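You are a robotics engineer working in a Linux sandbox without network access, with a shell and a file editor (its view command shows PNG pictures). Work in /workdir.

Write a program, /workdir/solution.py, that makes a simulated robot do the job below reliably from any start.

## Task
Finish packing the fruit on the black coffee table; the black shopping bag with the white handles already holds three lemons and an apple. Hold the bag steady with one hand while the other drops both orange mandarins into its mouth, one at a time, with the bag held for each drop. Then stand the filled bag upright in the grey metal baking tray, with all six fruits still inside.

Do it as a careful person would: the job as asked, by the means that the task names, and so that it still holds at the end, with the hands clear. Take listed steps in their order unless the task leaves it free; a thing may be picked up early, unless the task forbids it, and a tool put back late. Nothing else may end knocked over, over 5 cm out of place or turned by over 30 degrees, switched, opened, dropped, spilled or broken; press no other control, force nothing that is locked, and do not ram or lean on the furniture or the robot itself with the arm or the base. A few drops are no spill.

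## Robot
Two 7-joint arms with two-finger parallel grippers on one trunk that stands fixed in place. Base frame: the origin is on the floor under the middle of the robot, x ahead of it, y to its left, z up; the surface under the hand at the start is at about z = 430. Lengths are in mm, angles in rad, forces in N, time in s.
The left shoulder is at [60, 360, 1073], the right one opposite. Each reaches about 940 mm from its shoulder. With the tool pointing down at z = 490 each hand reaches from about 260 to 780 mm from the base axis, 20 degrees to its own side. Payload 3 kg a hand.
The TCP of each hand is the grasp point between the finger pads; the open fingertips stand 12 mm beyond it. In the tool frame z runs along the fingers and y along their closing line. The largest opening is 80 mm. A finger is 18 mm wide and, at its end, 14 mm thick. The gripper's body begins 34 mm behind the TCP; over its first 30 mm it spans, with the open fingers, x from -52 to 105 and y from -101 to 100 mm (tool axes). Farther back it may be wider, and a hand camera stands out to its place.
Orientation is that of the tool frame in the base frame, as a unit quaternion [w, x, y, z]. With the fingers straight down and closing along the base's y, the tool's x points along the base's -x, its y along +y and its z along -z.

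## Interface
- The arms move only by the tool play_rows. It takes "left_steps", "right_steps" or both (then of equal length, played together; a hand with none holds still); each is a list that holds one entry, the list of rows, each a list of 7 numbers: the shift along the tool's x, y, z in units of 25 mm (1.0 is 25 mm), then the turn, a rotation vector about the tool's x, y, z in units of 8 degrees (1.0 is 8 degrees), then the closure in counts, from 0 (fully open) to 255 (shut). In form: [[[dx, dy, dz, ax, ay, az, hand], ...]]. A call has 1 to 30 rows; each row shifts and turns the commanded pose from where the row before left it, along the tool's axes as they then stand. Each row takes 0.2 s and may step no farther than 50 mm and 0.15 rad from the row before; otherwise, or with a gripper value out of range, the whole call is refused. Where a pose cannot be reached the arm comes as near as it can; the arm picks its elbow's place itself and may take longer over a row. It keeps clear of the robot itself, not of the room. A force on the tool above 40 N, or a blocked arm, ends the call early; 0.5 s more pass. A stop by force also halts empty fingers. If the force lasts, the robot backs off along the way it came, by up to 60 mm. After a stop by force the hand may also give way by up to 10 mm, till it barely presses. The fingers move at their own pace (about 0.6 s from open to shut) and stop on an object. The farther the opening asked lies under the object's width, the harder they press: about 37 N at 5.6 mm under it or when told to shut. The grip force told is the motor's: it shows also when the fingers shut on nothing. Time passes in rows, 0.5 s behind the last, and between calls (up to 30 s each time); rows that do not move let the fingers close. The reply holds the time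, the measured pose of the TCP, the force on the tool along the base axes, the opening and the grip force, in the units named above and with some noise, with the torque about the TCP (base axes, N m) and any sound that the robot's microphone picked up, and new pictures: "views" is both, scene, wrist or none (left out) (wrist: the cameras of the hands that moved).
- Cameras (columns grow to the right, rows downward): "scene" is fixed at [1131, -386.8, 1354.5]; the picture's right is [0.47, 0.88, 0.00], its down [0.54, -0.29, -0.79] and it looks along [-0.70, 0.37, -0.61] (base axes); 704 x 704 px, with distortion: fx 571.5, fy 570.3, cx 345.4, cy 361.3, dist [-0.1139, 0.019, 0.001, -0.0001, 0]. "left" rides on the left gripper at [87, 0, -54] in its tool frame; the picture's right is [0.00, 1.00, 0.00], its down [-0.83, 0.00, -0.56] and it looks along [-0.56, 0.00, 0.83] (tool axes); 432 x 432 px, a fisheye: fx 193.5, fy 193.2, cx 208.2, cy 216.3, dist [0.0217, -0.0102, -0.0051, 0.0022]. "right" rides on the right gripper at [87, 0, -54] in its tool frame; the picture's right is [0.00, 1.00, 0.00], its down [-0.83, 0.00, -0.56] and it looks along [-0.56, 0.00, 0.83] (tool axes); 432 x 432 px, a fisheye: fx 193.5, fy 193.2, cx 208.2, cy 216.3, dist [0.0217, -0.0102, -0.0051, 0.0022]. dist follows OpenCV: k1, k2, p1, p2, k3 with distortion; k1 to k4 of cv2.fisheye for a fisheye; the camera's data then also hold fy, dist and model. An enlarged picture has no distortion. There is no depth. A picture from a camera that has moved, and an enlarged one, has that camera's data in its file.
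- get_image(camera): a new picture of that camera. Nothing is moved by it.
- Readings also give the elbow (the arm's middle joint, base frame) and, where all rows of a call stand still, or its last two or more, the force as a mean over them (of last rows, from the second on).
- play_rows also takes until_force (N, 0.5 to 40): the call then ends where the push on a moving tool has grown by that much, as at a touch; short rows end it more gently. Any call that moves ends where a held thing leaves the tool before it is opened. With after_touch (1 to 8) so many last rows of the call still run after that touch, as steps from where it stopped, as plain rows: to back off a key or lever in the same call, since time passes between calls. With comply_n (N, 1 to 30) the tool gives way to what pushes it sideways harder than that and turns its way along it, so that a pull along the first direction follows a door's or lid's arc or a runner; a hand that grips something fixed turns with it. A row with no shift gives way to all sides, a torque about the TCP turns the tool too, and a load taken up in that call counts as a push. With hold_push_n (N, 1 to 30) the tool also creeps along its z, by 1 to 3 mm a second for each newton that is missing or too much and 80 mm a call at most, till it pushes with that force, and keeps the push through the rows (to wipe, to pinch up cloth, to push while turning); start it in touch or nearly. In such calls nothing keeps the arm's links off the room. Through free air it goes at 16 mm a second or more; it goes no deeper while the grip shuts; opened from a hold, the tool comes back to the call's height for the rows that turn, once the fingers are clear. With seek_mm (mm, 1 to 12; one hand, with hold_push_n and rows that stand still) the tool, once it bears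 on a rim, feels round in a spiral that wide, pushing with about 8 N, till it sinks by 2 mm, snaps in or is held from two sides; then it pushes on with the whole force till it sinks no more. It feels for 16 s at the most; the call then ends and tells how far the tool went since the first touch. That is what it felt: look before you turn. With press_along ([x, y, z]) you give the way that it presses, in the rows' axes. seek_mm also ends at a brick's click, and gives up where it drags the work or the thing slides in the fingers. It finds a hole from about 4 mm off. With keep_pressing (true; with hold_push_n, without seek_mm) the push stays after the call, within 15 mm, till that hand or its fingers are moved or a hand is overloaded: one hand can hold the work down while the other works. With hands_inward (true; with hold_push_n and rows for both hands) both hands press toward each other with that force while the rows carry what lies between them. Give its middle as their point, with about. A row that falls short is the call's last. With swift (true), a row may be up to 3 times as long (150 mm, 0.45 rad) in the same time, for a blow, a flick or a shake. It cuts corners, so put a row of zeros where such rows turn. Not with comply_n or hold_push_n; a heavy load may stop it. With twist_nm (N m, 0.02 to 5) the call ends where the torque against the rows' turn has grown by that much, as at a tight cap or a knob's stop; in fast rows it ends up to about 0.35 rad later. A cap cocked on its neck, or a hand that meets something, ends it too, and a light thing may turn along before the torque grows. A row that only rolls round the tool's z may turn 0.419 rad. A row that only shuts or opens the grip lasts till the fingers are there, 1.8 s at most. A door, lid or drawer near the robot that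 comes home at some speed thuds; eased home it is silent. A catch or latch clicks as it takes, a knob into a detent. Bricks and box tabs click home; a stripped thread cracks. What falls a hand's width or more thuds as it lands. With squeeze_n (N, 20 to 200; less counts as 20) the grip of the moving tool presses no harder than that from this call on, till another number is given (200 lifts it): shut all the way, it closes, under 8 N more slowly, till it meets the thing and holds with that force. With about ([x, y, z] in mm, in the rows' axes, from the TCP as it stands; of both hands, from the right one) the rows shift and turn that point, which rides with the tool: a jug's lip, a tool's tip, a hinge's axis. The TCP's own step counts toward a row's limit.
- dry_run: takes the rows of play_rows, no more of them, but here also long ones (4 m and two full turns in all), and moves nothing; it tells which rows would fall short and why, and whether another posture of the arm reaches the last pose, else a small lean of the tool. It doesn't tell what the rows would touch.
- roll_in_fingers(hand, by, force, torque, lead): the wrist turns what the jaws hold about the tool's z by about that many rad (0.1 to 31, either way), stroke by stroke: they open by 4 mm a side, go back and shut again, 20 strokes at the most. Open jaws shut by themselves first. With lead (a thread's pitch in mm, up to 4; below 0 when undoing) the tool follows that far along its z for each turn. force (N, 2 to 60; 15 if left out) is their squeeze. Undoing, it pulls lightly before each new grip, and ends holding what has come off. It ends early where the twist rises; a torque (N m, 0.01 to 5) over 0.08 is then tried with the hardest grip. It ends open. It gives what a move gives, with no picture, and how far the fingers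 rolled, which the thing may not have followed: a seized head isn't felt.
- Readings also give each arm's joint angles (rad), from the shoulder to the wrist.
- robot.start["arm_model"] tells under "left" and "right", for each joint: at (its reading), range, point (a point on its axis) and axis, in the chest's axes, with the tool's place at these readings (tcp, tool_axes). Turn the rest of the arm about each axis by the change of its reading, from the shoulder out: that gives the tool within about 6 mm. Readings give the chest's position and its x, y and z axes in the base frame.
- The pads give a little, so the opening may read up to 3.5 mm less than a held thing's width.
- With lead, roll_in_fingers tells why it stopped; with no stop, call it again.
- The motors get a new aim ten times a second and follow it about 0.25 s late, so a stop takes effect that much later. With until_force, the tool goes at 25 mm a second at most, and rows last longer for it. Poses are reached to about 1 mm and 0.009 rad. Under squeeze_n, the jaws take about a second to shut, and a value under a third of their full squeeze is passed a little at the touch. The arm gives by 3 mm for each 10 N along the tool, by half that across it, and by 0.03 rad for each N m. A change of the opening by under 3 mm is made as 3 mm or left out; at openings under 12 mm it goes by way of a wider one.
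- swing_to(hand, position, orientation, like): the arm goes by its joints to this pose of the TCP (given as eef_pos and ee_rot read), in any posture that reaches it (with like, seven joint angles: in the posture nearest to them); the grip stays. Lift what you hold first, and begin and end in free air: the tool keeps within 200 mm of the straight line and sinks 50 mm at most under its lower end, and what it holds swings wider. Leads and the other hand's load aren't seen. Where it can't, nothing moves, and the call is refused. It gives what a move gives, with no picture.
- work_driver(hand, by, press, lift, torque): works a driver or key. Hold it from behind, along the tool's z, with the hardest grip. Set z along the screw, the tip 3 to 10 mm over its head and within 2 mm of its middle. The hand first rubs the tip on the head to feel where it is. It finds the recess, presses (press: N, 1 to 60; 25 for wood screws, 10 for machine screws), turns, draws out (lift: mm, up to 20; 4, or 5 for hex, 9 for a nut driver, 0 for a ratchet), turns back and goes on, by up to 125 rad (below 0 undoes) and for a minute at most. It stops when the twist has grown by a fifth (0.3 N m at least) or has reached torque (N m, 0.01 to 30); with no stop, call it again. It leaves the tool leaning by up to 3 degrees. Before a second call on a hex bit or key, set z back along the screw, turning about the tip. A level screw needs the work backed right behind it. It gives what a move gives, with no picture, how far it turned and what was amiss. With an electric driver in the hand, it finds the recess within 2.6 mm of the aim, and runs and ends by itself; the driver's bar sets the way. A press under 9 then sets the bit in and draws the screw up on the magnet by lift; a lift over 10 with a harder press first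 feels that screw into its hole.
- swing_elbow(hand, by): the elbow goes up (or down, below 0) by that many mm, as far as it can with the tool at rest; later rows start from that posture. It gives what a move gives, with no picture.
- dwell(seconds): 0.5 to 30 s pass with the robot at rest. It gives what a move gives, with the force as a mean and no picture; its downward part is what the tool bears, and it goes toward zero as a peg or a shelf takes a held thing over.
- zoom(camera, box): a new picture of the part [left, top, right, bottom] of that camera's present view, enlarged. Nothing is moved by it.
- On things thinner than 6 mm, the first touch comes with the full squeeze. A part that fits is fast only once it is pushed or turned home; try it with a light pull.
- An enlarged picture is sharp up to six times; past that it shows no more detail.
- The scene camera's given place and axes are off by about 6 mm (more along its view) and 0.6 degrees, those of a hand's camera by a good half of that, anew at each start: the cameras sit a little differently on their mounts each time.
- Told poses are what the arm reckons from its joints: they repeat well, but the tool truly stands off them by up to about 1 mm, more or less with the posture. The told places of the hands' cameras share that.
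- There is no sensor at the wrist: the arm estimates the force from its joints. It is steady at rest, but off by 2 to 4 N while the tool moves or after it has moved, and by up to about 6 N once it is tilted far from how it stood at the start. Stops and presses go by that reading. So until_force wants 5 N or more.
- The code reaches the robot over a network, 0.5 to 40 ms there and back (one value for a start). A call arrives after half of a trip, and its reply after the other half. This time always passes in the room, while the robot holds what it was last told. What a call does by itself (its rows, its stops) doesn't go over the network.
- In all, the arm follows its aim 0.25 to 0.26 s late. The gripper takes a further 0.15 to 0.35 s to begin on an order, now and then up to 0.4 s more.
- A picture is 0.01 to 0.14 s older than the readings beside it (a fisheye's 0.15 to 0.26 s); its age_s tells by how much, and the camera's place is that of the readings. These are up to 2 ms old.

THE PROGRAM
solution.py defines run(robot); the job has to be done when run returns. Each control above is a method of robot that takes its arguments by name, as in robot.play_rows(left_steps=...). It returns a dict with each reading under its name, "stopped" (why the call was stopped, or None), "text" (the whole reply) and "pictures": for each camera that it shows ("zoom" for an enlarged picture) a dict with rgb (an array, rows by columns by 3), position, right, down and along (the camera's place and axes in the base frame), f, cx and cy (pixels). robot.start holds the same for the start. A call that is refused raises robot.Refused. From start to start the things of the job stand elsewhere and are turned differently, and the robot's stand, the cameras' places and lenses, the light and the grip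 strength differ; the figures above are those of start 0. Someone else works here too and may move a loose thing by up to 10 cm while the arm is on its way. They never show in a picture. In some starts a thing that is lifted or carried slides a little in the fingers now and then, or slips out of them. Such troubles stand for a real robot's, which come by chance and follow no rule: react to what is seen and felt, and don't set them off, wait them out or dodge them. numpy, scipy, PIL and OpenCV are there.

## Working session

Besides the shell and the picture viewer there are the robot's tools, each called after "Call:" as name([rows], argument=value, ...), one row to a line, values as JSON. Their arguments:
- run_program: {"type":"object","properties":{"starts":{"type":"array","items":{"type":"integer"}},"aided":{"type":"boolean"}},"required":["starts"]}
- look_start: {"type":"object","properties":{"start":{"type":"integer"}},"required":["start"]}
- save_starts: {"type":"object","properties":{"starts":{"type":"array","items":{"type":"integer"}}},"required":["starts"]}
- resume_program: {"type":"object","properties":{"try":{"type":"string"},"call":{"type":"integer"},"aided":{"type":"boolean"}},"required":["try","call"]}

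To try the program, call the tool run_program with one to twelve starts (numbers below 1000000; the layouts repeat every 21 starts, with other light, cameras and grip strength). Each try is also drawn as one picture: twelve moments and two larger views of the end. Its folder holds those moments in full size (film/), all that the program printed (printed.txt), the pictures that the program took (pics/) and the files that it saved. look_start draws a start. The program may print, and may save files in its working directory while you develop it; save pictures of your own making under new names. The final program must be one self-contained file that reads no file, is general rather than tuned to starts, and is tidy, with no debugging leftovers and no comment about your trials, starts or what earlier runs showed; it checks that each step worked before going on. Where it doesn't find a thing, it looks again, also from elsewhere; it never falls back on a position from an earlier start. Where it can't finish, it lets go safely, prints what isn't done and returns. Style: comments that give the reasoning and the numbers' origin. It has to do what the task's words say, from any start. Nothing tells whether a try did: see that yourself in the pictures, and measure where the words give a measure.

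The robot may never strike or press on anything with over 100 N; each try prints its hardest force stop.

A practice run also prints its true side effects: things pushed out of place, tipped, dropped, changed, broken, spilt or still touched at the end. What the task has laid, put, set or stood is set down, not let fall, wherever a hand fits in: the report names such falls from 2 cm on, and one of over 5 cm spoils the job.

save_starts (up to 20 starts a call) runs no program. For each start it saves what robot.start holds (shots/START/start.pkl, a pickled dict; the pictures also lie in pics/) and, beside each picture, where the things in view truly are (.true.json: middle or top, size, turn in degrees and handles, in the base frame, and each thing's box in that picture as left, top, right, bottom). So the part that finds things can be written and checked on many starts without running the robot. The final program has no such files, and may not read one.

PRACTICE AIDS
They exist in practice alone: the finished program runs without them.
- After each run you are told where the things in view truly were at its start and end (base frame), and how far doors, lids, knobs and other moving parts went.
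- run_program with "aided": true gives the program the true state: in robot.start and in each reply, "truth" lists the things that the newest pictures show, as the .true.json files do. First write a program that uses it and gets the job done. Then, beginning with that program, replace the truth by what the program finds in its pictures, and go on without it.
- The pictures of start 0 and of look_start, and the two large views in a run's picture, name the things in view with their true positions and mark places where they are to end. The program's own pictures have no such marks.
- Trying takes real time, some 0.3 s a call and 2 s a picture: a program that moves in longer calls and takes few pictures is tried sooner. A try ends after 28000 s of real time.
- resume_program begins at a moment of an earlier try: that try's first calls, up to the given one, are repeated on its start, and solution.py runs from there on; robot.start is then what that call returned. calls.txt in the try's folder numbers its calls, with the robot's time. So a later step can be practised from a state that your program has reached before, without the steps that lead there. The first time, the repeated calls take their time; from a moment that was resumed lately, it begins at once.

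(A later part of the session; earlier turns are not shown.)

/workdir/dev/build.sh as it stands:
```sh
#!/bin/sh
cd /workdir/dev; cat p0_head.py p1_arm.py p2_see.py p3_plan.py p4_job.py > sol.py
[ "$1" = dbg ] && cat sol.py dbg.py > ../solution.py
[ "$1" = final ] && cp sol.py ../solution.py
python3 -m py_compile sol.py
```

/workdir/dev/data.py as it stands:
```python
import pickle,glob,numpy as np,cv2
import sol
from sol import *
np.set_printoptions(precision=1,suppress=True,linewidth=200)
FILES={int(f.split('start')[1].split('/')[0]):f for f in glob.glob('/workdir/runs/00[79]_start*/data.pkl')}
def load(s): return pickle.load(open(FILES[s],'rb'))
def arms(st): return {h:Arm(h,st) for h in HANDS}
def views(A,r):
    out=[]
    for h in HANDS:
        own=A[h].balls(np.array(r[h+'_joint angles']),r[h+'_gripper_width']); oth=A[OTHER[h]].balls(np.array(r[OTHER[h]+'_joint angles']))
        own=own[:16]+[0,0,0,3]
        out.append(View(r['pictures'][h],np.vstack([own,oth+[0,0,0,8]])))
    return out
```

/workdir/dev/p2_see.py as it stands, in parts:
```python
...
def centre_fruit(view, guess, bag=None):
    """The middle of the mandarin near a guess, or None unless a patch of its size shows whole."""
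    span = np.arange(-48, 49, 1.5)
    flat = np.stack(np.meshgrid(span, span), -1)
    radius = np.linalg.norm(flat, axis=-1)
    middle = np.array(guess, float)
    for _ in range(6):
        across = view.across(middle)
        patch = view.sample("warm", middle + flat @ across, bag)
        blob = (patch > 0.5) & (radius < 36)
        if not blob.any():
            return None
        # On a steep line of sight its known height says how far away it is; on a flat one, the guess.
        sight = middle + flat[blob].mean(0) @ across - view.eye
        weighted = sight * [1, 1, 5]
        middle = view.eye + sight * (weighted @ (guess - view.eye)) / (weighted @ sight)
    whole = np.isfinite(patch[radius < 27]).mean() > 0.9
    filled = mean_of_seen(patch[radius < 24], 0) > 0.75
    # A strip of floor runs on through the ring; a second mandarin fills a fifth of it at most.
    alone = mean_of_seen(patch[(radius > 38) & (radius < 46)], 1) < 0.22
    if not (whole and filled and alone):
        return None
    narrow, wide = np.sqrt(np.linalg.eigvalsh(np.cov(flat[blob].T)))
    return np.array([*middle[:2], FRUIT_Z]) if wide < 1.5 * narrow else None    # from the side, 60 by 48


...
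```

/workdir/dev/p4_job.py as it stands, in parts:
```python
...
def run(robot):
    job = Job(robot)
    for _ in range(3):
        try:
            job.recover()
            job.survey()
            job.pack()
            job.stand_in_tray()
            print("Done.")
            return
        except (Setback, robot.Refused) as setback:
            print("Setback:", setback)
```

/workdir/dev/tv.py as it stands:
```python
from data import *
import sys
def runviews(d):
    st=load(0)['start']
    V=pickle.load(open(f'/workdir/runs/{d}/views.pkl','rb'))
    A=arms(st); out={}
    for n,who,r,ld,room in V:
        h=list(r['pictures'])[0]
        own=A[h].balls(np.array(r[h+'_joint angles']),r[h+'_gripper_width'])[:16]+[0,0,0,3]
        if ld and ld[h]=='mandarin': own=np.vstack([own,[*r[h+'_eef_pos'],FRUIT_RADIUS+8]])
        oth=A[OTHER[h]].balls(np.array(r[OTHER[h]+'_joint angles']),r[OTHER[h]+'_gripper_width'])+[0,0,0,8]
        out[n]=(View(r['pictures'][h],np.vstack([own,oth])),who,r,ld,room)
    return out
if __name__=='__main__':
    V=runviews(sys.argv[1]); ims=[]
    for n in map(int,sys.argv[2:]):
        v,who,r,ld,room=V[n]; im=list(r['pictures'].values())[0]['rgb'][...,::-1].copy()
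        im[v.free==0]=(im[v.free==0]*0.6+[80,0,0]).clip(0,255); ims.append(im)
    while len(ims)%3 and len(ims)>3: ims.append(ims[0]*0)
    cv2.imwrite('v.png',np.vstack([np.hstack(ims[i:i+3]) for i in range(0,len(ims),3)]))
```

View /workdir/runs/012_start0/film.png

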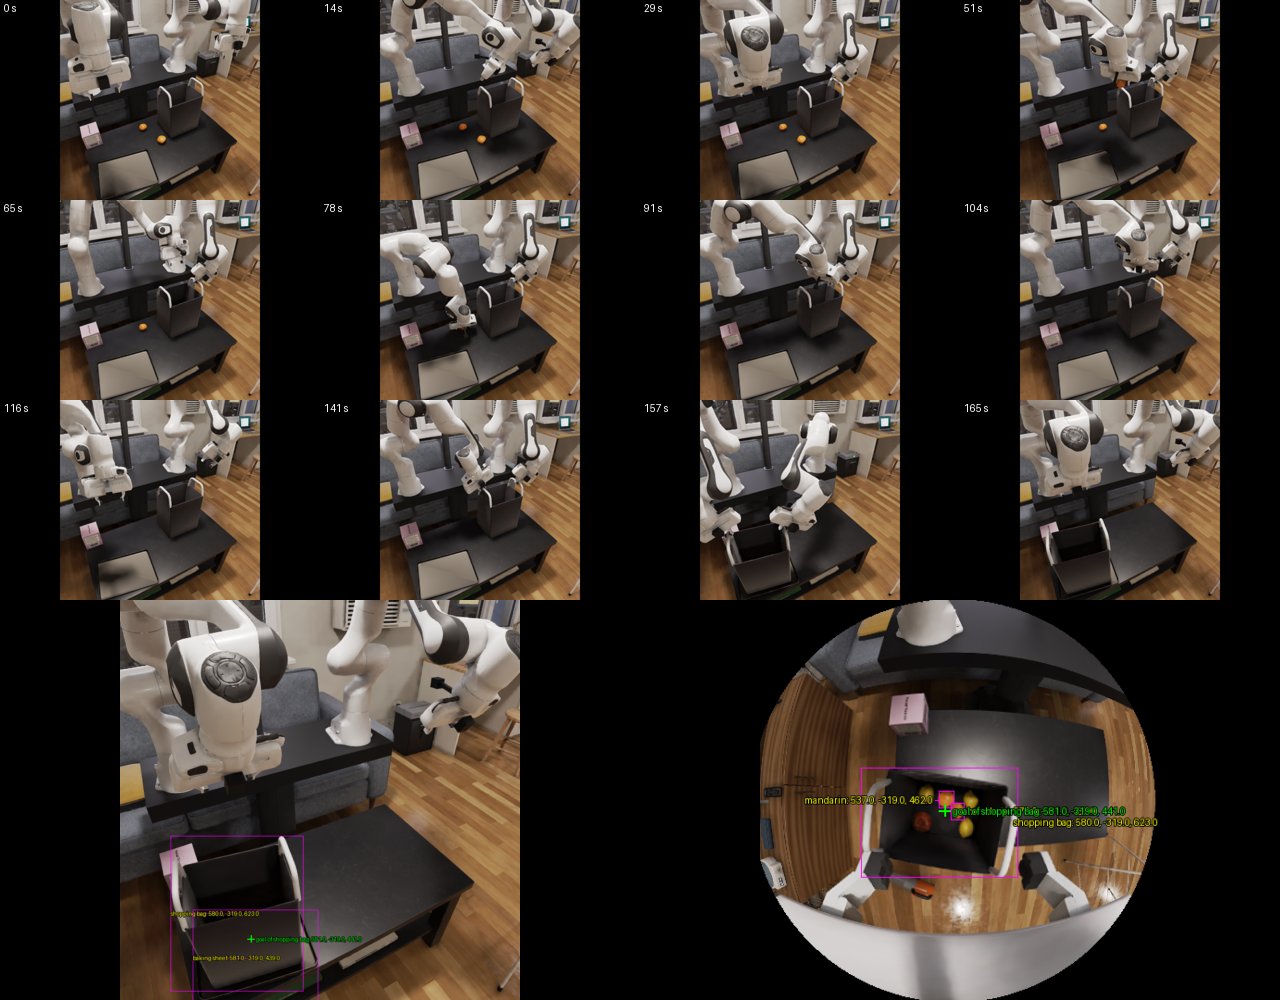

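```bash
cd /workdir; sed -n '38,200p' runs/012_start0/log.txt | sed 's/ s\[.*//' | cut -c1-200
```

```text
     fit_tray -
     centre_fruit None
     centre_fruit [288.0, -72.6]
     centre_fruit [465.7, -5.5]
     centre_fruit [291.7, -74.8]
     centre_fruit [466.4, -9.4]
     centre_fruit None
     centre_fruit None
     centre_fruit [290.2, -77.6]
     centre_fruit [467.3, -9.3]
     centre_fruit None
     centre_fruit None
     find_mandarins [[467.0, -9.0], [290.0, -78.0]]
     plan_hold (1.8, [0.06, 0.19, -0.08, 2.71, 0.95, 0.77, -0.96])
     plan_pick (1.2, [0.31, 1.49, 0.3, 1.6, -0.19, 0.11, -1.56])
     plan_hold (1.8, [0.06, 0.19, -0.08, 2.71, 0.95, 0.77, -0.96])
     plan_pick (1.2, [0.38, 1.38, 0.26, 2.01, 0.02, 0.08, 0.66])
     plan_hold (1.8, [0.06, 0.19, -0.08, 2.71, 0.95, 0.77, -0.96])
15 t24 swing enter<act<pack  | l [401, 362, 930] w80.0 F[4, 1, -2] dq0.01 dp0.5 q[-0.04, -0.16, -0.21, 2.66, 0.56, 1.1, -0.68] 
16 t24 play_ enter<act<pack  | l [401, 362, 879] w80.0 F[1, 0, -2] 
17 t24 get_i view<see_bag<grasp_bag<pack  left
     fit_bag ([370.2, 178.9, 431.2, -0.1, 0.0], 0.96, 24)
18 t26 play_ approach<grasp_bag<pack  | l [393, 343, 855] w80.0 F[2, -1, -1] 
19 t29 play_ approach<grasp_bag<pack  | l [379, 304, 799] w80.0 F[2, -2, -2] q[0.06, 0.19, -0.08, 2.71, 0.95, 0.78, -0.97] 
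20 t29 get_i view<see_bag<grasp_bag<pack  left
     fit_bag ([367.3, 178.5, 429.2, -0.5, 0.0], 0.88, 24)
21 t33 play_ set_grip<grasp_bag<pack  | l [379, 305, 799] w13.7 F[2, 0, -2] 
     plan_pick (1.2, [0.31, 1.49, 0.3, 1.57, -0.19, 0.19, -1.77])
22 t37 swing enter<act<pick<pack  | r [486, -29, 930] w80.0 F[0, -1, 0] dq0.00 dp0.7 q[-0.16, 0.26, 0.77, 2.22, 0.13, 0.77, -1.81] 
23 t40 play_ enter<act<pick<pack  | r [486, -29, 552] w80.0 F[0, -1, 1] 
24 t40 get_i view<pick<pack  right
     centre_fruit [463.1, -8.1]
25 t40 play_ approach<pick<pack  | r [477, -23, 524] w80.0 F[0, -2, 1] 
26 t44 play_ approach<pick<pack  | r [463, -7, 457] w80.0 F[0, -1, 2] q[0.31, 1.49, 0.3, 1.58, -0.22, 0.18, -1.73] 
27 t44 get_i view<pick<pack  right
     centre_fruit [460.6, -8.7]
28 t47 play_ set_grip<pick<pack  | r [463, -7, 457] w55.8 F[0, -2, 2] 
29 t51 play_ retreat<pick<pack  | r [479, -28, 930] w55.4 F[0, 0, 0] 
     plan_drop (1.8, [1.28, 0.59, -0.17, 2.15, -0.1, 0.17, 0.55])
30 t56 swing enter<act<drop<pack  | r [335, 179, 930] w55.4 F[1, -1, 1] dq0.04 dp0.2 q[1.26, 0.27, -0.15, 2.18, -0.15, 0.45, 0.55] 
31 t57 play_ enter<act<drop<pack  | r [335, 179, 791] w55.4 F[1, 0, 1] 
32 t59 play_ set_grip<drop<pack  | r [334, 178, 791] w79.6 F[1, 0, 1] heard: thud 
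33 t59 get_i view<drop<pack  right
34 t61 play_ retreat<drop<pack  | r [336, 180, 930] w79.6 F[1, 0, 0] 
35 t65 swing enter<look_from<drop<pack  | r [301, 179, 930] w79.6 F[2, 0, 3] dq0.08 dp0.6 q[1.42, 0.28, -0.23, 2.13, -0.32, 0.66, -1.69] 
36 t66 play_ enter<look_from<drop<pack  | r [302, 178, 835] w79.6 F[1, -1, 3] 
37 t66 get_i view<look_from<drop<pack  right
38 t67 play_ retreat<look_from<drop<pack  | r [301, 179, 929] w79.6 F[1, 0, 1] 
     plan_pick (1.3, [0.38, 1.38, 0.26, 2.01, 0.02, 0.08, -2.48])
39 t71 swing enter<act<pick<pack  | r [330, -86, 930] w79.6 F[-1, 0, 1] dq0.03 dp0.3 q[-0.06, -0.13, 0.73, 2.56, 0.48, 1.03, -2.6] 
40 t74 play_ enter<act<pick<pack  | r [331, -86, 548] w79.6 F[0, 0, 1] 
41 t74 get_i view<pick<pack  right
     centre_fruit [289.2, -79.5]
42 t75 play_ approach<pick<pack  | r [318, -85, 521] w79.6 F[0, 0, 0] 
43 t78 play_ approach<pick<pack  | r [289, -79, 456] w79.6 F[1, -1, 0] q[0.37, 1.39, 0.26, 2.02, -0.03, 0.08, -2.44] 
44 t78 get_i view<pick<pack  right
     centre_fruit [289.1, -79.0]
45 t81 play_ set_grip<pick<pack  | r [289, -79, 456] w55.4 F[0, -1, 0] 
46 t85 play_ retreat<pick<pack  | r [330, -88, 930] w55.4 F[-1, 0, -2] 
     plan_drop (2.7, [0.43, 0.62, 0.54, 2.0, 0.45, 0.45, -1.63])
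47 t88 swing enter<act<drop<pack  | r [405, 180, 930] w55.4 F[-2, -2, -1] dq0.01 dp1.0 q[0.4, 0.45, 0.56, 2.01, 0.46, 0.6, -1.57] 
48 t89 play_ enter<act<drop<pack  | r [406, 178, 847] w55.4 F[0, -1, -1] 
49 t91 play_ set_grip<drop<pack  | r [406, 178, 847] w79.6 F[0, -1, 0] heard: thud 
50 t91 get_i view<drop<pack  right
51 t92 play_ retreat<drop<pack  | r [406, 178, 930] w79.6 F[-1, -1, -1] 
52 t97 swing enter<look_from<drop<pack  | r [402, 147, 930] w79.6 F[-1, 0, 0] dq0.02 dp0.5 q[0.83, 0.37, 0.03, 1.98, 0.73, 0.89, 1.14] 
53 t98 play_ enter<look_from<drop<pack  | r [402, 147, 818] w79.6 F[-1, 1, 1] 
54 t98 get_i view<look_from<drop<pack  right
55 t100 play_ retreat<look_from<drop<pack  | r [402, 147, 930] w79.6 F[0, 0, 0] 
56 t102 play_ set_grip<release<pack  | l [379, 304, 799] w79.6 F[2, -1, -1] 
57 t104 play_ retreat<release<pack  | l [399, 360, 931] w79.6 F[3, 0, -3] 
58 t107 swing enter<look_from<measure_tray<stand_in_tray  | r [628, -319, 930] w79.6 F[-1, -1, 0] dq0.01 dp1.0 q[-0.03, 0.56, 0.08, 1.61, 0.07, 1.52, 0.19] 
59 t109 play_ enter<look_from<measure_tray<stand_in_tray  | r [628, -319, 688] w79.6 F[-2, 0, 0] 
60 t109 get_i view<look_from<measure_tray<stand_in_tray  right
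61 t112 play_ retreat<look_from<measure_tray<stand_in_tray  | r [627, -319, 930] w79.6 F[0, 0, 0] 
62 t116 swing enter<look_from<measure_tray<stand_in_tray  | r [516, -301, 930] w79.6 F[2, 0, 1] dq0.04 dp0.6 q[1.02, -0.14, -0.95, 2.67, -0.57, 0.32, -2.4] 
63 t118 play_ enter<look_from<measure_tray<stand_in_tray  | r [514, -302, 704] w79.6 F[0, -1, 4] 
64 t118 get_i view<look_from<measure_tray<stand_in_tray  right
65 t121 play_ retreat<look_from<measure_tray<stand_in_tray  | r [516, -301, 931] w79.6 F[2, 0, 2] 
66 t125 swing enter<park<measure_tray<stand_in_tray  | r [566, -290, 1009] w79.6 F[0, -1, 1] dq0.02 dp0.8 q[0.65, 0.35, -0.6, 1.8, 0.2, 1.62, -0.03] 
     fit_tray ([583.1, -317.8, 433.6, -8.7, 0.0], 1.0, 40)
     plan_carry (3.6, [583.1, -317.8, 434.0, -8.7, 0.0], [[0.04, 0.21, -0.07, 2.67, 0.94, 0.78, -0.95], [0.32, 0.52, 0.71, 2.45, 0.96, -0.09, -0.07]])
67 t127 swing enter<carry<stand_in_tray  | l [412, 360, 930] w79.6 F[2, -1, -2] dq0.00 dp0.4 q[-0.04, -0.13, -0.2, 2.63, 0.56, 1.1, -0.68] 
68 t128 play_ enter<carry<stand_in_tray  | l [413, 360, 879] w79.6 F[2, 0, 0] 
69 t131 swing enter<carry<stand_in_tray  | r [348, 12, 931] w79.6 F[0, -1, 0] dq0.02 dp1.2 q[0.26, -0.07, 0.68, 2.62, 0.92, 0.36, 0.11] 
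70 t132 play_ enter<carry<stand_in_tray  | r [348, 13, 890] w79.6 F[-1, 0, 2] 
71 t132 get_i view<see_bag<grasp_bag<carry<stand_in_tray  left
72 t132 get_i view<see_bag<grasp_bag<carry<stand_in_tray  right
     fit_bag ([369.4, 179.1, 434.5, 0.1, 0.0], 1.0, 24)
73 t132 play_ approach<grasp_bag<carry<stand_in_tray  | l [405, 344, 855] w79.6 F[2, 0, 0] | r [348, 26, 863] w79.6 F[0, 0, 1] 
74 t136 play_ approach<grasp_bag<carry<stand_in_tray  | l [391, 304, 799] w79.6 F[3, 1, -1] q[0.05, 0.21, -0.08, 2.67, 0.93, 0.78, -0.94] | r [348, 54, 798] w79.6 F[-1, 0, 1] q[0.32, 0.52, 0.71, 2.45,
75 t136 get_i view<see_bag<grasp_bag<carry<stand_in_tray  left
76 t136 get_i view<see_bag<grasp_bag<carry<stand_in_tray  right
     fit_bag ([369.1, 178.7, 432.5, -0.2, 0.0], 0.96, 24)
77 t141 play_ set_grip<grasp_bag<carry<stand_in_tray  | l [391, 304, 799] w13.3 F[2, 0, 1] | r [348, 54, 798] w14.0 F[0, 1, 2] 
78 t142 play_ carry_to<carry<stand_in_tray  | l [390, 303, 830] w13.3 F[2, -6, -5] | r [347, 54, 832] w14.0 F[0, 4, -5] 
79 t145 play_ carry_to<carry<stand_in_tray  | l [460, 154, 832] w13.3 F[4, -4, -5] | r [405, -94, 831] w13.7 F[0, 7, -4] 
80 t145 get_i view<carry<stand_in_tray  left
81 t145 get_i view<carry<stand_in_tray  right
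82 t148 play_ carry_to<carry<stand_in_tray  | l [531, 3, 834] w13.3 F[3, -4, -6] | r [464, -242, 831] w13.7 F[-2, 6, -4] 
83 t148 get_i view<carry<stand_in_tray  left
84 t148 get_i view<carry<stand_in_tray  right
85 t152 play_ carry_to<carry<stand_in_tray  | l [622, -198, 832] w13.3 F[2, -6, -8] | r [541, -439, 830] w14.0 F[0, 4, -4] 
86 t152 get_i view<carry<stand_in_tray  left
87 t152 get_i view<carry<stand_in_tray  right
88 t157 play_ set_down<carry<stand_in_tray  | l [623, -198, 804] w13.3 F[2, -4, -4] q[0.58, 1.16, 0.14, 1.01, 0.62, 1.0, 0.06] | r [541, -439, 804] w13.7 F[0, 2, -1] q[-0.55, 0.4, 0.31, 2.36, 0.63, 0.
89 t160 play_ set_grip<release<set_down<carry<stand_in_tra  | l [623, -196, 805] w80.0 F[2, -2, -1] | r [540, -439, 804] w80.0 F[-1, -1, 1] 
90 t161 play_ retreat<release<set_down<carry<stand_in_tray  | l [653, -146, 930] w80.0 F[2, -2, -3] | r [534, -480, 929] w80.0 F[-2, -2, 0] 
91 t161 get_i view<stand_in_tray  left
92 t161 get_i view<stand_in_tray  right
93 t163 swing enter<park<stand_in_tray  | l [565, 290, 1008] w80.0 F[1, 0, -1] dq0.01 dp0.7 q[0.09, 0.29, 0.02, 1.81, 0.06, 1.6, 0.1] 
94 t165 swing enter<park<stand_in_tray  | r [566, -290, 1009] w80.0 F[0, 0, 0] dq0.01 dp0.7 q[0.09, 0.3, 0.03, 1.8, 0.05, 1.61, 0.1] 
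cpu 12
```

```bash
cd /workdir/dev; python3 tv.py 012_start0 33 37 50 54 91 92; cp v.png m0.png; python3 tv.py 012_start0 80 83 86 81 84 87
```

```text
(no output)
```

View /workdir/dev/m0.png

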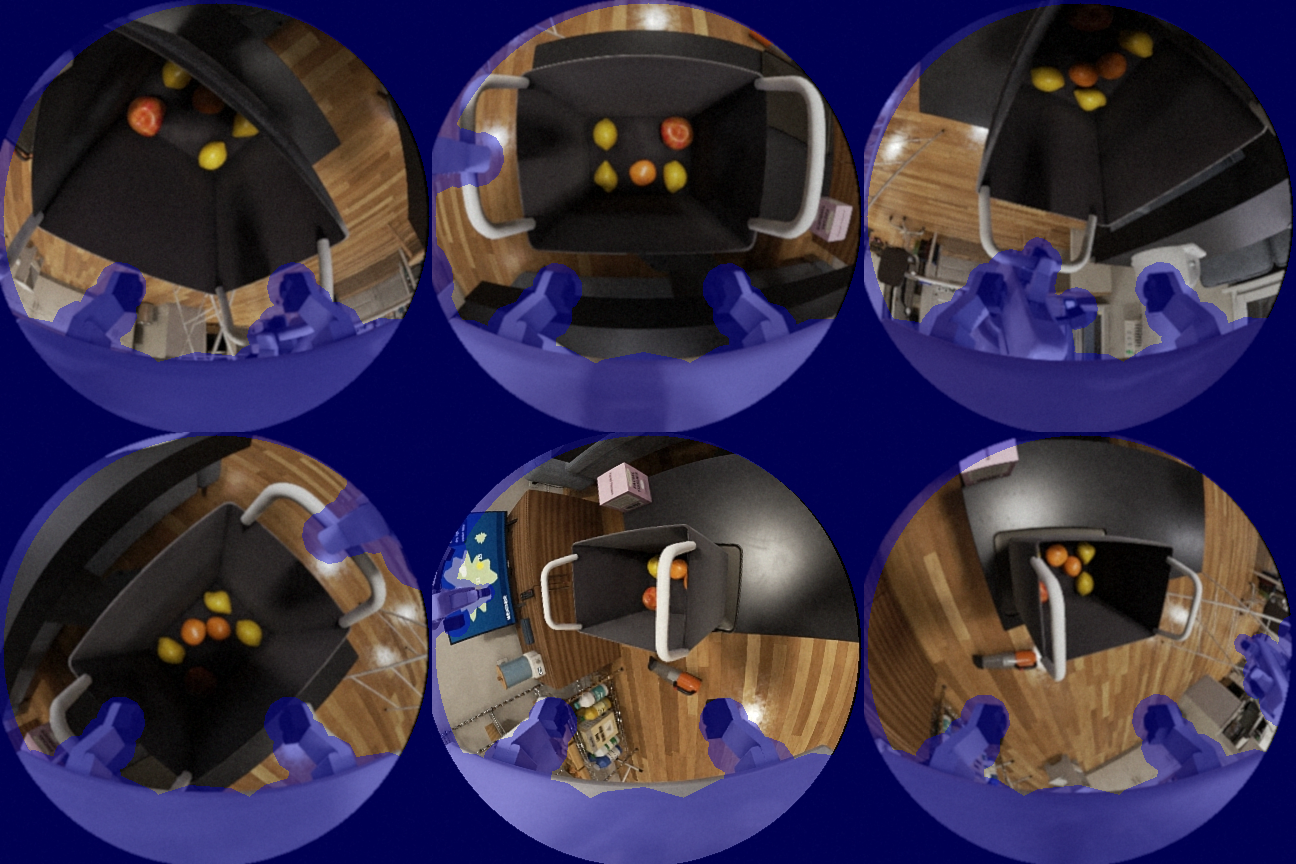

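View /workdir/dev/v.png

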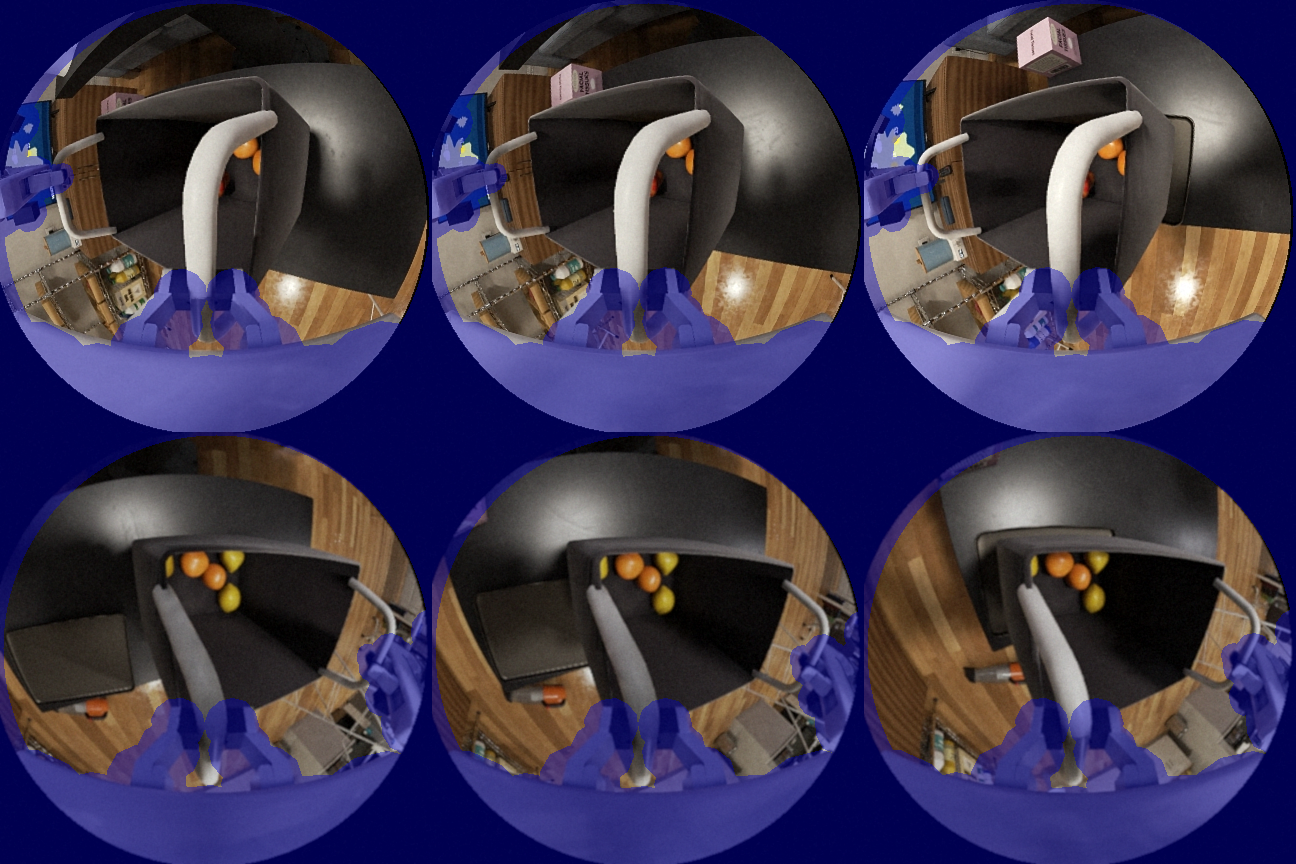

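```bash
cd /workdir/dev; sed -i 's/for _ in range(3):\n        try/XX/' p4_job.py; python3 - <<'EOF'
s=open('p4_job.py').read()
s=s.replace("    for _ in range(3):\n        try:","    for _ in range(6):\n        try:")
open('p4_job.py','w').write(s)
EOF
./build.sh dbg
```

```text
(no output)
```

Call:
run_program(starts=[1,2,3,4,5,6,7,8,9,10], aided=true)

```text
start 1: the program ran to its end; ended at 147 s after 84 calls; force stops 1, the hardest at 40 N; side effects: none; picture: runs/013_start1/film.png
truly, at the start (base frame, mm): shopping bag middle [499.0, 180.0, 619.0], turned 0.0 degrees; mandarin middle [529.0, -72.0, 454.0], turned 129.0 degrees; mandarin middle [413.0, -24.0, 454.0], turned 95.0 degrees; baking sheet middle [603.0, -350.0, 439.0], turned 97.0 degrees
truly, at the end (base frame, mm): shopping bag middle [605.0, -351.0, 623.0], turned 6.0 degrees; mandarin middle [601.0, -305.0, 466.0], turned 139.0 degrees; mandarin middle [664.0, -346.0, 466.0], turned 139.0 degrees; baking sheet middle [603.0, -350.0, 439.0], turned 97.0 degrees
Done.

start 2: the program ran to its end; ended at 317 s after 196 calls; force stops 0; side effects: none; picture: runs/013_start2/film.png
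truly, at the start (base frame, mm): shopping bag middle [440.0, 283.0, 619.0], turned 0.0 degrees; mandarin middle [590.0, 87.0, 454.0], turned 142.0 degrees; mandarin middle [401.0, 90.0, 454.0], turned -95.0 degrees; baking sheet middle [629.0, -242.0, 439.0], turned -97.0 degrees
truly, at the end (base frame, mm): shopping bag middle [626.0, -223.0, 623.0], turned -7.0 degrees; mandarin middle [568.0, -189.0, 466.0], turned 169.0 degrees; mandarin middle [631.0, -209.0, 465.0], turned 2.0 degrees; baking sheet middle [629.0, -242.0, 439.0], turned -97.0 degrees
Setback: the right hand does not hold the bag
Setback: cannot find the bag
Setback: cannot find the bag
Done.

start 3: the program ran to its end; ended at 148 s after 84 calls; force stops 0; side effects: none; picture: runs/013_start3/film.png
truly, at the start (base frame, mm): shopping bag middle [491.0, 180.0, 619.0], turned 0.0 degrees; mandarin middle [585.0, -31.0, 454.0], turned -10.0 degrees; mandarin middle [348.0, -38.0, 454.0], turned -66.0 degrees; baking sheet middle [541.0, -260.0, 439.0], turned 90.0 degrees
truly, at the end (base frame, mm): shopping bag middle [542.0, -245.0, 623.0], turned 0.0 degrees; mandarin middle [545.0, -192.0, 467.0], turned -42.0 degrees; mandarin middle [554.0, -248.0, 463.0], turned 162.0 degrees; baking sheet middle [541.0, -260.0, 439.0], turned 90.0 degrees
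Done.

start 4: the program ran to its end; ended at 149 s after 84 calls; force stops 0; side effects: none; picture: runs/013_start4/film.png
truly, at the start (base frame, mm): shopping bag middle [472.0, 130.0, 619.0], turned 0.0 degrees; mandarin middle [631.0, -81.0, 454.0], turned 61.0 degrees; mandarin middle [496.0, -81.0, 454.0], turned 138.0 degrees; baking sheet middle [445.0, -297.0, 439.0], turned -1.0 degrees
truly, at the end (base frame, mm): shopping bag middle [450.0, -294.0, 623.0], turned 89.0 degrees; mandarin middle [413.0, -347.0, 466.0], turned 104.0 degrees; mandarin middle [420.0, -291.0, 466.0], turned -48.0 degrees; baking sheet middle [443.0, -299.0, 439.0], turned -1.0 degrees
Done.

start 5: the program ran to its end; ended at 153 s after 87 calls; force stops 2, the hardest at 40 N; side effects: none; picture: runs/013_start5/film.png
truly, at the start (base frame, mm): shopping bag middle [440.0, 318.0, 619.0], turned 0.0 degrees; mandarin middle [528.0, 67.0, 454.0], turned 162.0 degrees; mandarin middle [383.0, 22.0, 454.0], turned 66.0 degrees; baking sheet middle [583.0, -251.0, 439.0], turned -23.0 degrees
truly, at the end (base frame, mm): shopping bag middle [573.0, -246.0, 623.0], turned 66.0 degrees; mandarin middle [562.0, -278.0, 462.0], turned -105.0 degrees; mandarin middle [536.0, -215.0, 466.0], turned -84.0 degrees; baking sheet middle [583.0, -251.0, 439.0], turned -23.0 degrees
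Setback: stopped (left hand): the force on the tool passed its limit at 40 N (the readings are from after the stop); the commanded pose is now the measured one
Done.

start 6: the program ran to its end; ended at 234 s after 139 calls; force stops 3, the hardest at 40 N; side effects: none; picture: runs/013_start6/film.png
truly, at the start (base frame, mm): shopping bag middle [440.0, 294.0, 619.0], turned 0.0 degrees; mandarin middle [580.0, 54.0, 454.0], turned 0.0 degrees; mandarin middle [359.0, 94.0, 454.0], turned -18.0 degrees; baking sheet middle [574.0, -137.0, 439.0], turned 174.0 degrees
truly, at the end (base frame, mm): shopping bag middle [577.0, -141.0, 623.0], turned 83.0 degrees; mandarin middle [589.0, -182.0, 462.0], turned 92.0 degrees; mandarin middle [564.0, -109.0, 462.0], turned -56.0 degrees; baking sheet middle [574.0, -137.0, 439.0], turned 174.0 degrees
Setback: stopped in row 4 (left hand): the force on the tool passed its limit at 40 N (the readings are from after the stop); the commanded pose is now the measured one
Setback: stopped in row 4 (left hand): the force on the tool passed its limit at 40 N (the readings are from after the stop); the commanded pose is now the measured one
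Setback: stopped in row 1 (left hand): the force on the tool passed its limit at 40 N (the readings are from after the stop); the commanded pose is now the measured one
Setback: the bag is no longer where it was
Setback: the bag is no longer where it was
Done.

start 7: the program ran to its end; ended at 373 s after 211 calls; force stops 0; side effects: none; picture: runs/013_start7/film.png
truly, at the start (base frame, mm): shopping bag middle [440.0, 314.0, 619.0], turned 0.0 degrees; mandarin middle [598.0, 227.0, 454.0], turned -176.0 degrees; mandarin middle [385.0, 116.0, 454.0], turned -153.0 degrees; baking sheet middle [578.0, -284.0, 439.0], turned -82.0 degrees
truly, at the end (base frame, mm): shopping bag middle [534.0, -68.0, 633.0], turned 8.0 degrees; mandarin middle [523.0, -21.0, 470.0], turned 132.0 degrees; mandarin middle [580.0, -38.0, 470.0], turned -112.0 degrees; baking sheet middle [579.0, -288.0, 439.0], turned -82.0 degrees; apple middle [596.0, -157.0, 491.0], turned 8.0 degrees; lemon middle [569.0, 18.0, 465.0], turned 8.0 degrees; lemon middle [467.0, 3.0, 466.0], turned 12.0 degrees; lemon middle [470.0, -53.0, 473.0], turned 10.0 degrees; facial tissues box middle [300.0, -316.0, 492.0], turned 0.0 degrees
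Setback: the right hand does not hold the bag
Setback: the bag has moved
Setback: the bag has moved
Setback: the bag has moved
Setback: the bag has moved
Setback: the bag has moved

start 8: the program ran to its end; ended at 398 s after 233 calls; force stops 0; side effects: shopper is still touched; picture: runs/013_start8/film.png
truly, at the start (base frame, mm): shopping bag middle [691.0, -280.0, 619.0], turned 180.0 degrees; mandarin middle [522.0, -185.0, 454.0], turned 140.0 degrees; mandarin middle [605.0, -89.0, 454.0], turned 91.0 degrees; baking sheet middle [587.0, 251.0, 439.0], turned -84.0 degrees
truly, at the end (base frame, mm): shopping bag middle [642.0, 15.0, 631.0], turned -177.0 degrees; mandarin middle [615.0, 2.0, 471.0], turned -115.0 degrees; mandarin middle [699.0, 0.0, 469.0], turned 111.0 degrees; baking sheet middle [588.0, 252.0, 439.0], turned -83.0 degrees; apple middle [583.0, 106.0, 489.0], turned -176.0 degrees; lemon middle [686.0, 62.0, 474.0], turned -175.0 degrees; lemon middle [693.0, -65.0, 466.0], turned -178.0 degrees; lemon middle [593.0, -70.0, 465.0], turned -177.0 degrees; facial tissues box middle [831.0, 350.0, 492.0], turned 180.0 degrees
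Setback: the left hand does not hold the bag
Setback: the bag has moved
Setback: the bag is no longer where it was
Setback: the bag is no longer where it was
Setback: the bag is no longer where it was
Setback: stopped in row 9 (left hand): the force on the tool changed by as much as was asked; the commanded pose now lies on the row's line, as far along as the tool got

start 9: the program ran to its end; ended at 142 s after 84 calls; force stops 0; side effects: none; picture: runs/013_start9/film.png
truly, at the start (base frame, mm): shopping bag middle [486.0, 230.0, 619.0], turned 0.0 degrees; mandarin middle [616.0, 21.0, 454.0], turned 166.0 degrees; mandarin middle [527.0, 30.0, 454.0], turned -68.0 degrees; baking sheet middle [536.0, -210.0, 439.0], turned 90.0 degrees
truly, at the end (base frame, mm): shopping bag middle [535.0, -206.0, 623.0], turned 1.0 degrees; mandarin middle [503.0, -194.0, 462.0], turned 96.0 degrees; mandarin middle [561.0, -196.0, 462.0], turned -38.0 degrees; baking sheet middle [536.0, -210.0, 439.0], turned 90.0 degrees
Done.

start 10: the program ran to its end; ended at 243 s after 157 calls; force stops 1, the hardest at 40 N; side effects: none; picture: runs/013_start10/film.png
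truly, at the start (base frame, mm): shopping bag middle [440.0, 330.0, 619.0], turned 0.0 degrees; mandarin middle [600.0, 19.0, 454.0], turned 15.0 degrees; mandarin middle [377.0, 121.0, 454.0], turned -22.0 degrees; baking sheet middle [527.0, -328.0, 439.0], turned -96.0 degrees
truly, at the end (base frame, mm): shopping bag middle [524.0, -326.0, 623.0], turned -5.0 degrees; mandarin middle [576.0, -351.0, 462.0], turned 171.0 degrees; mandarin middle [455.0, -362.0, 466.0], turned -105.0 degrees; baking sheet middle [527.0, -328.0, 439.0], turned -96.0 degrees
Setback: cannot find the tray
Setback: the bag is no longer where it was
Done.
```

```bash
cd /workdir; for s in 1 5 6 10; do echo "== $s"; grep -v '^     ' runs/013_start$s/log.txt | grep -B4 -A2 'STOP.*passed its limit' | sed 's/ q\[[^]]*\]//g; s/STOP.*hand)/STOP/' | cut -c1-190; done
```

```text
== 1
63 t113 play_ approach<grasp_bag<carry<stand_in_tray  | l [499, 350, 856] w79.9 F[0, -2, 0] | r [497, 19, 856] w79.7 F[-1, 0, 0] 
64 t117 play_ approach<grasp_bag<carry<stand_in_tray  | l [498, 309, 799] w79.9 F[0, -2, 1] | r [498, 59, 799] w79.7 F[-1, 0, 0] 
65 t117 get_i view<see_bag<grasp_bag<carry<stand_in_tray  left s[498, 182, 619, 0, 0] m[499, 228, 462, 132, 103] m[558, 181, 462, 132, 77] b[603, -350, 439, 97, 0] 
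66 t117 get_i view<see_bag<grasp_bag<carry<stand_in_tray  right s[498, 182, 619, 0, 0] m[499, 228, 462, 132, 103] m[558, 181, 462, 132, 77] b[603, -350, 439, 97, 0] 
67 t121 play_ set_grip<grasp_bag<carry<stand_in_tray  | l [498, 308, 798] w13.3 F[2, -2, 0] | r [496, 62, 801] w12.6 F[-4, 4, 4] STOP: the force on the tool passed its limit at 40 N (the rea
68 t122 play_ carry_to<carry<stand_in_tray  | l [497, 307, 829] w12.8 F[-1, -8, -5] | r [496, 61, 831] w12.8 F[1, 6, -5] 
69 t125 play_ carry_to<carry<stand_in_tray  | l [525, 148, 831] w12.8 F[-1, -5, -4] | r [532, -98, 835] w12.8 F[-2, 6, -6] 
== 5
7 t9 get_i view<see_bag<grasp_bag<pack  left s[440, 318, 619, 0, 0] m[528, 67, 454, 162, 0] m[383, 22, 454, 66, 0] b[583, -251, 439, -23, 0] 
8 t10 play_ approach<grasp_bag<pack  | l [447, 486, 856] w80.1 F[1, -1, 0] 
9 t13 play_ approach<grasp_bag<pack  | l [448, 446, 800] w80.1 F[1, -1, -2] 
10 t13 get_i view<see_bag<grasp_bag<pack  left s[440, 318, 619, 0, 0] m[528, 67, 454, 162, 0] m[383, 22, 454, 66, 0] b[583, -251, 439, -23, 0] 
11 t18 play_ set_grip<grasp_bag<pack  | l [448, 446, 799] w13.4 F[2, 2, 0] STOP: the force on the tool passed its limit at 40 N (the readings are from after the stop); the commanded pose is 
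12 t19 swing enter<act<pick<pack  | r [576, -231, 991] w80.1 F[0, 6, -2] dq0.64 dp308.0 STOP: the force on the tool passed its limit at 40 N (the readings are from after the stop); the comma
SETBACK stopped (left hand): the force on the tool passed its limit at 40 N (the readings are from after the stop); the commanded pose is now the measured one
13 t21 swing enter<park<survey  | r [565, -290, 1008] w80.1 F[0, 1, -1] dq0.02 dp0.4 
== 6
9 t14 play_ approach<grasp_bag<pack  | l [448, 421, 800] w80.1 F[1, 0, 0] 
10 t14 get_i view<see_bag<grasp_bag<pack  left s[440, 294, 619, 0, 0] m[580, 54, 454, 0, 0] m[359, 94, 454, -18, 0] b[574, -137, 439, 174, 0] 
11 t17 play_ set_grip<grasp_bag<pack  | l [448, 422, 799] w13.5 F[0, 1, 0] 
12 t20 swing enter<act<pick<pack  | r [572, 42, 930] w80.1 F[-2, 1, 2] dq0.02 dp0.7 
13 t21 play_ enter<act<pick<pack  | r [573, 40, 846] w80.1 F[-1, -1, -1] STOP: the force on the tool passed its limit at 40 N (the readings are from after the stop); the commanded pose is no
SETBACK stopped in row 4 (left hand): the force on the tool passed its limit at 40 N (the readings are from after the stop); the commanded pose is now the measured one
14 t22 play_ retreat<recover  | r [572, 41, 899] w80.1 F[0, 1, 0] STOP: the force on the tool passed its limit at 40 N (the readings are from after the stop); the commanded pose is now the m
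SETBACK stopped in row 4 (left hand): the force on the tool passed its limit at 40 N (the readings are from after the stop); the commanded pose is now the measured one
15 t23 play_ retreat<recover  | r [572, 40, 896] w80.1 F[0, 1, 1] STOP: the force on the tool passed its limit at 40 N (the readings are from after the stop); the commanded pose is now the m
SETBACK stopped in row 1 (left hand): the force on the tool passed its limit at 40 N (the readings are from after the stop); the commanded pose is now the measured one
16 t24 play_ retreat<recover  | r [572, 41, 931] w80.1 F[0, 1, -2] 
== 10
64 t90 get_i view<see_bag<grasp_bag<pack  left s[440, 330, 619, 0, 0] m[600, 19, 454, 15, 0] m[377, 121, 454, -22, 0] b[527, -328, 439, -96, 0] 
65 t91 play_ approach<grasp_bag<pack  | l [451, 495, 856] w80.0 F[0, 0, 2] 
66 t94 play_ approach<grasp_bag<pack  | l [451, 455, 798] w80.0 F[0, 0, 3] 
67 t94 get_i view<see_bag<grasp_bag<pack  left s[440, 330, 619, 0, 0] m[600, 19, 454, 15, 0] m[377, 121, 454, -22, 0] b[527, -328, 439, -96, 0] 
68 t97 play_ set_grip<grasp_bag<pack  | l [451, 460, 805] w13.7 F[2, 1, 1] STOP: the force on the tool passed its limit at 40 N (the readings are from after the stop); the commanded pose is 
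69 t100 swing enter<act<pick<pack  | r [586, 16, 930] w80.0 F[-1, -1, 0] dq0.02 dp1.5 
70 t104 play_ enter<act<pick<pack  | r [585, 14, 555] w80.0 F[-2, 0, -1] 
```

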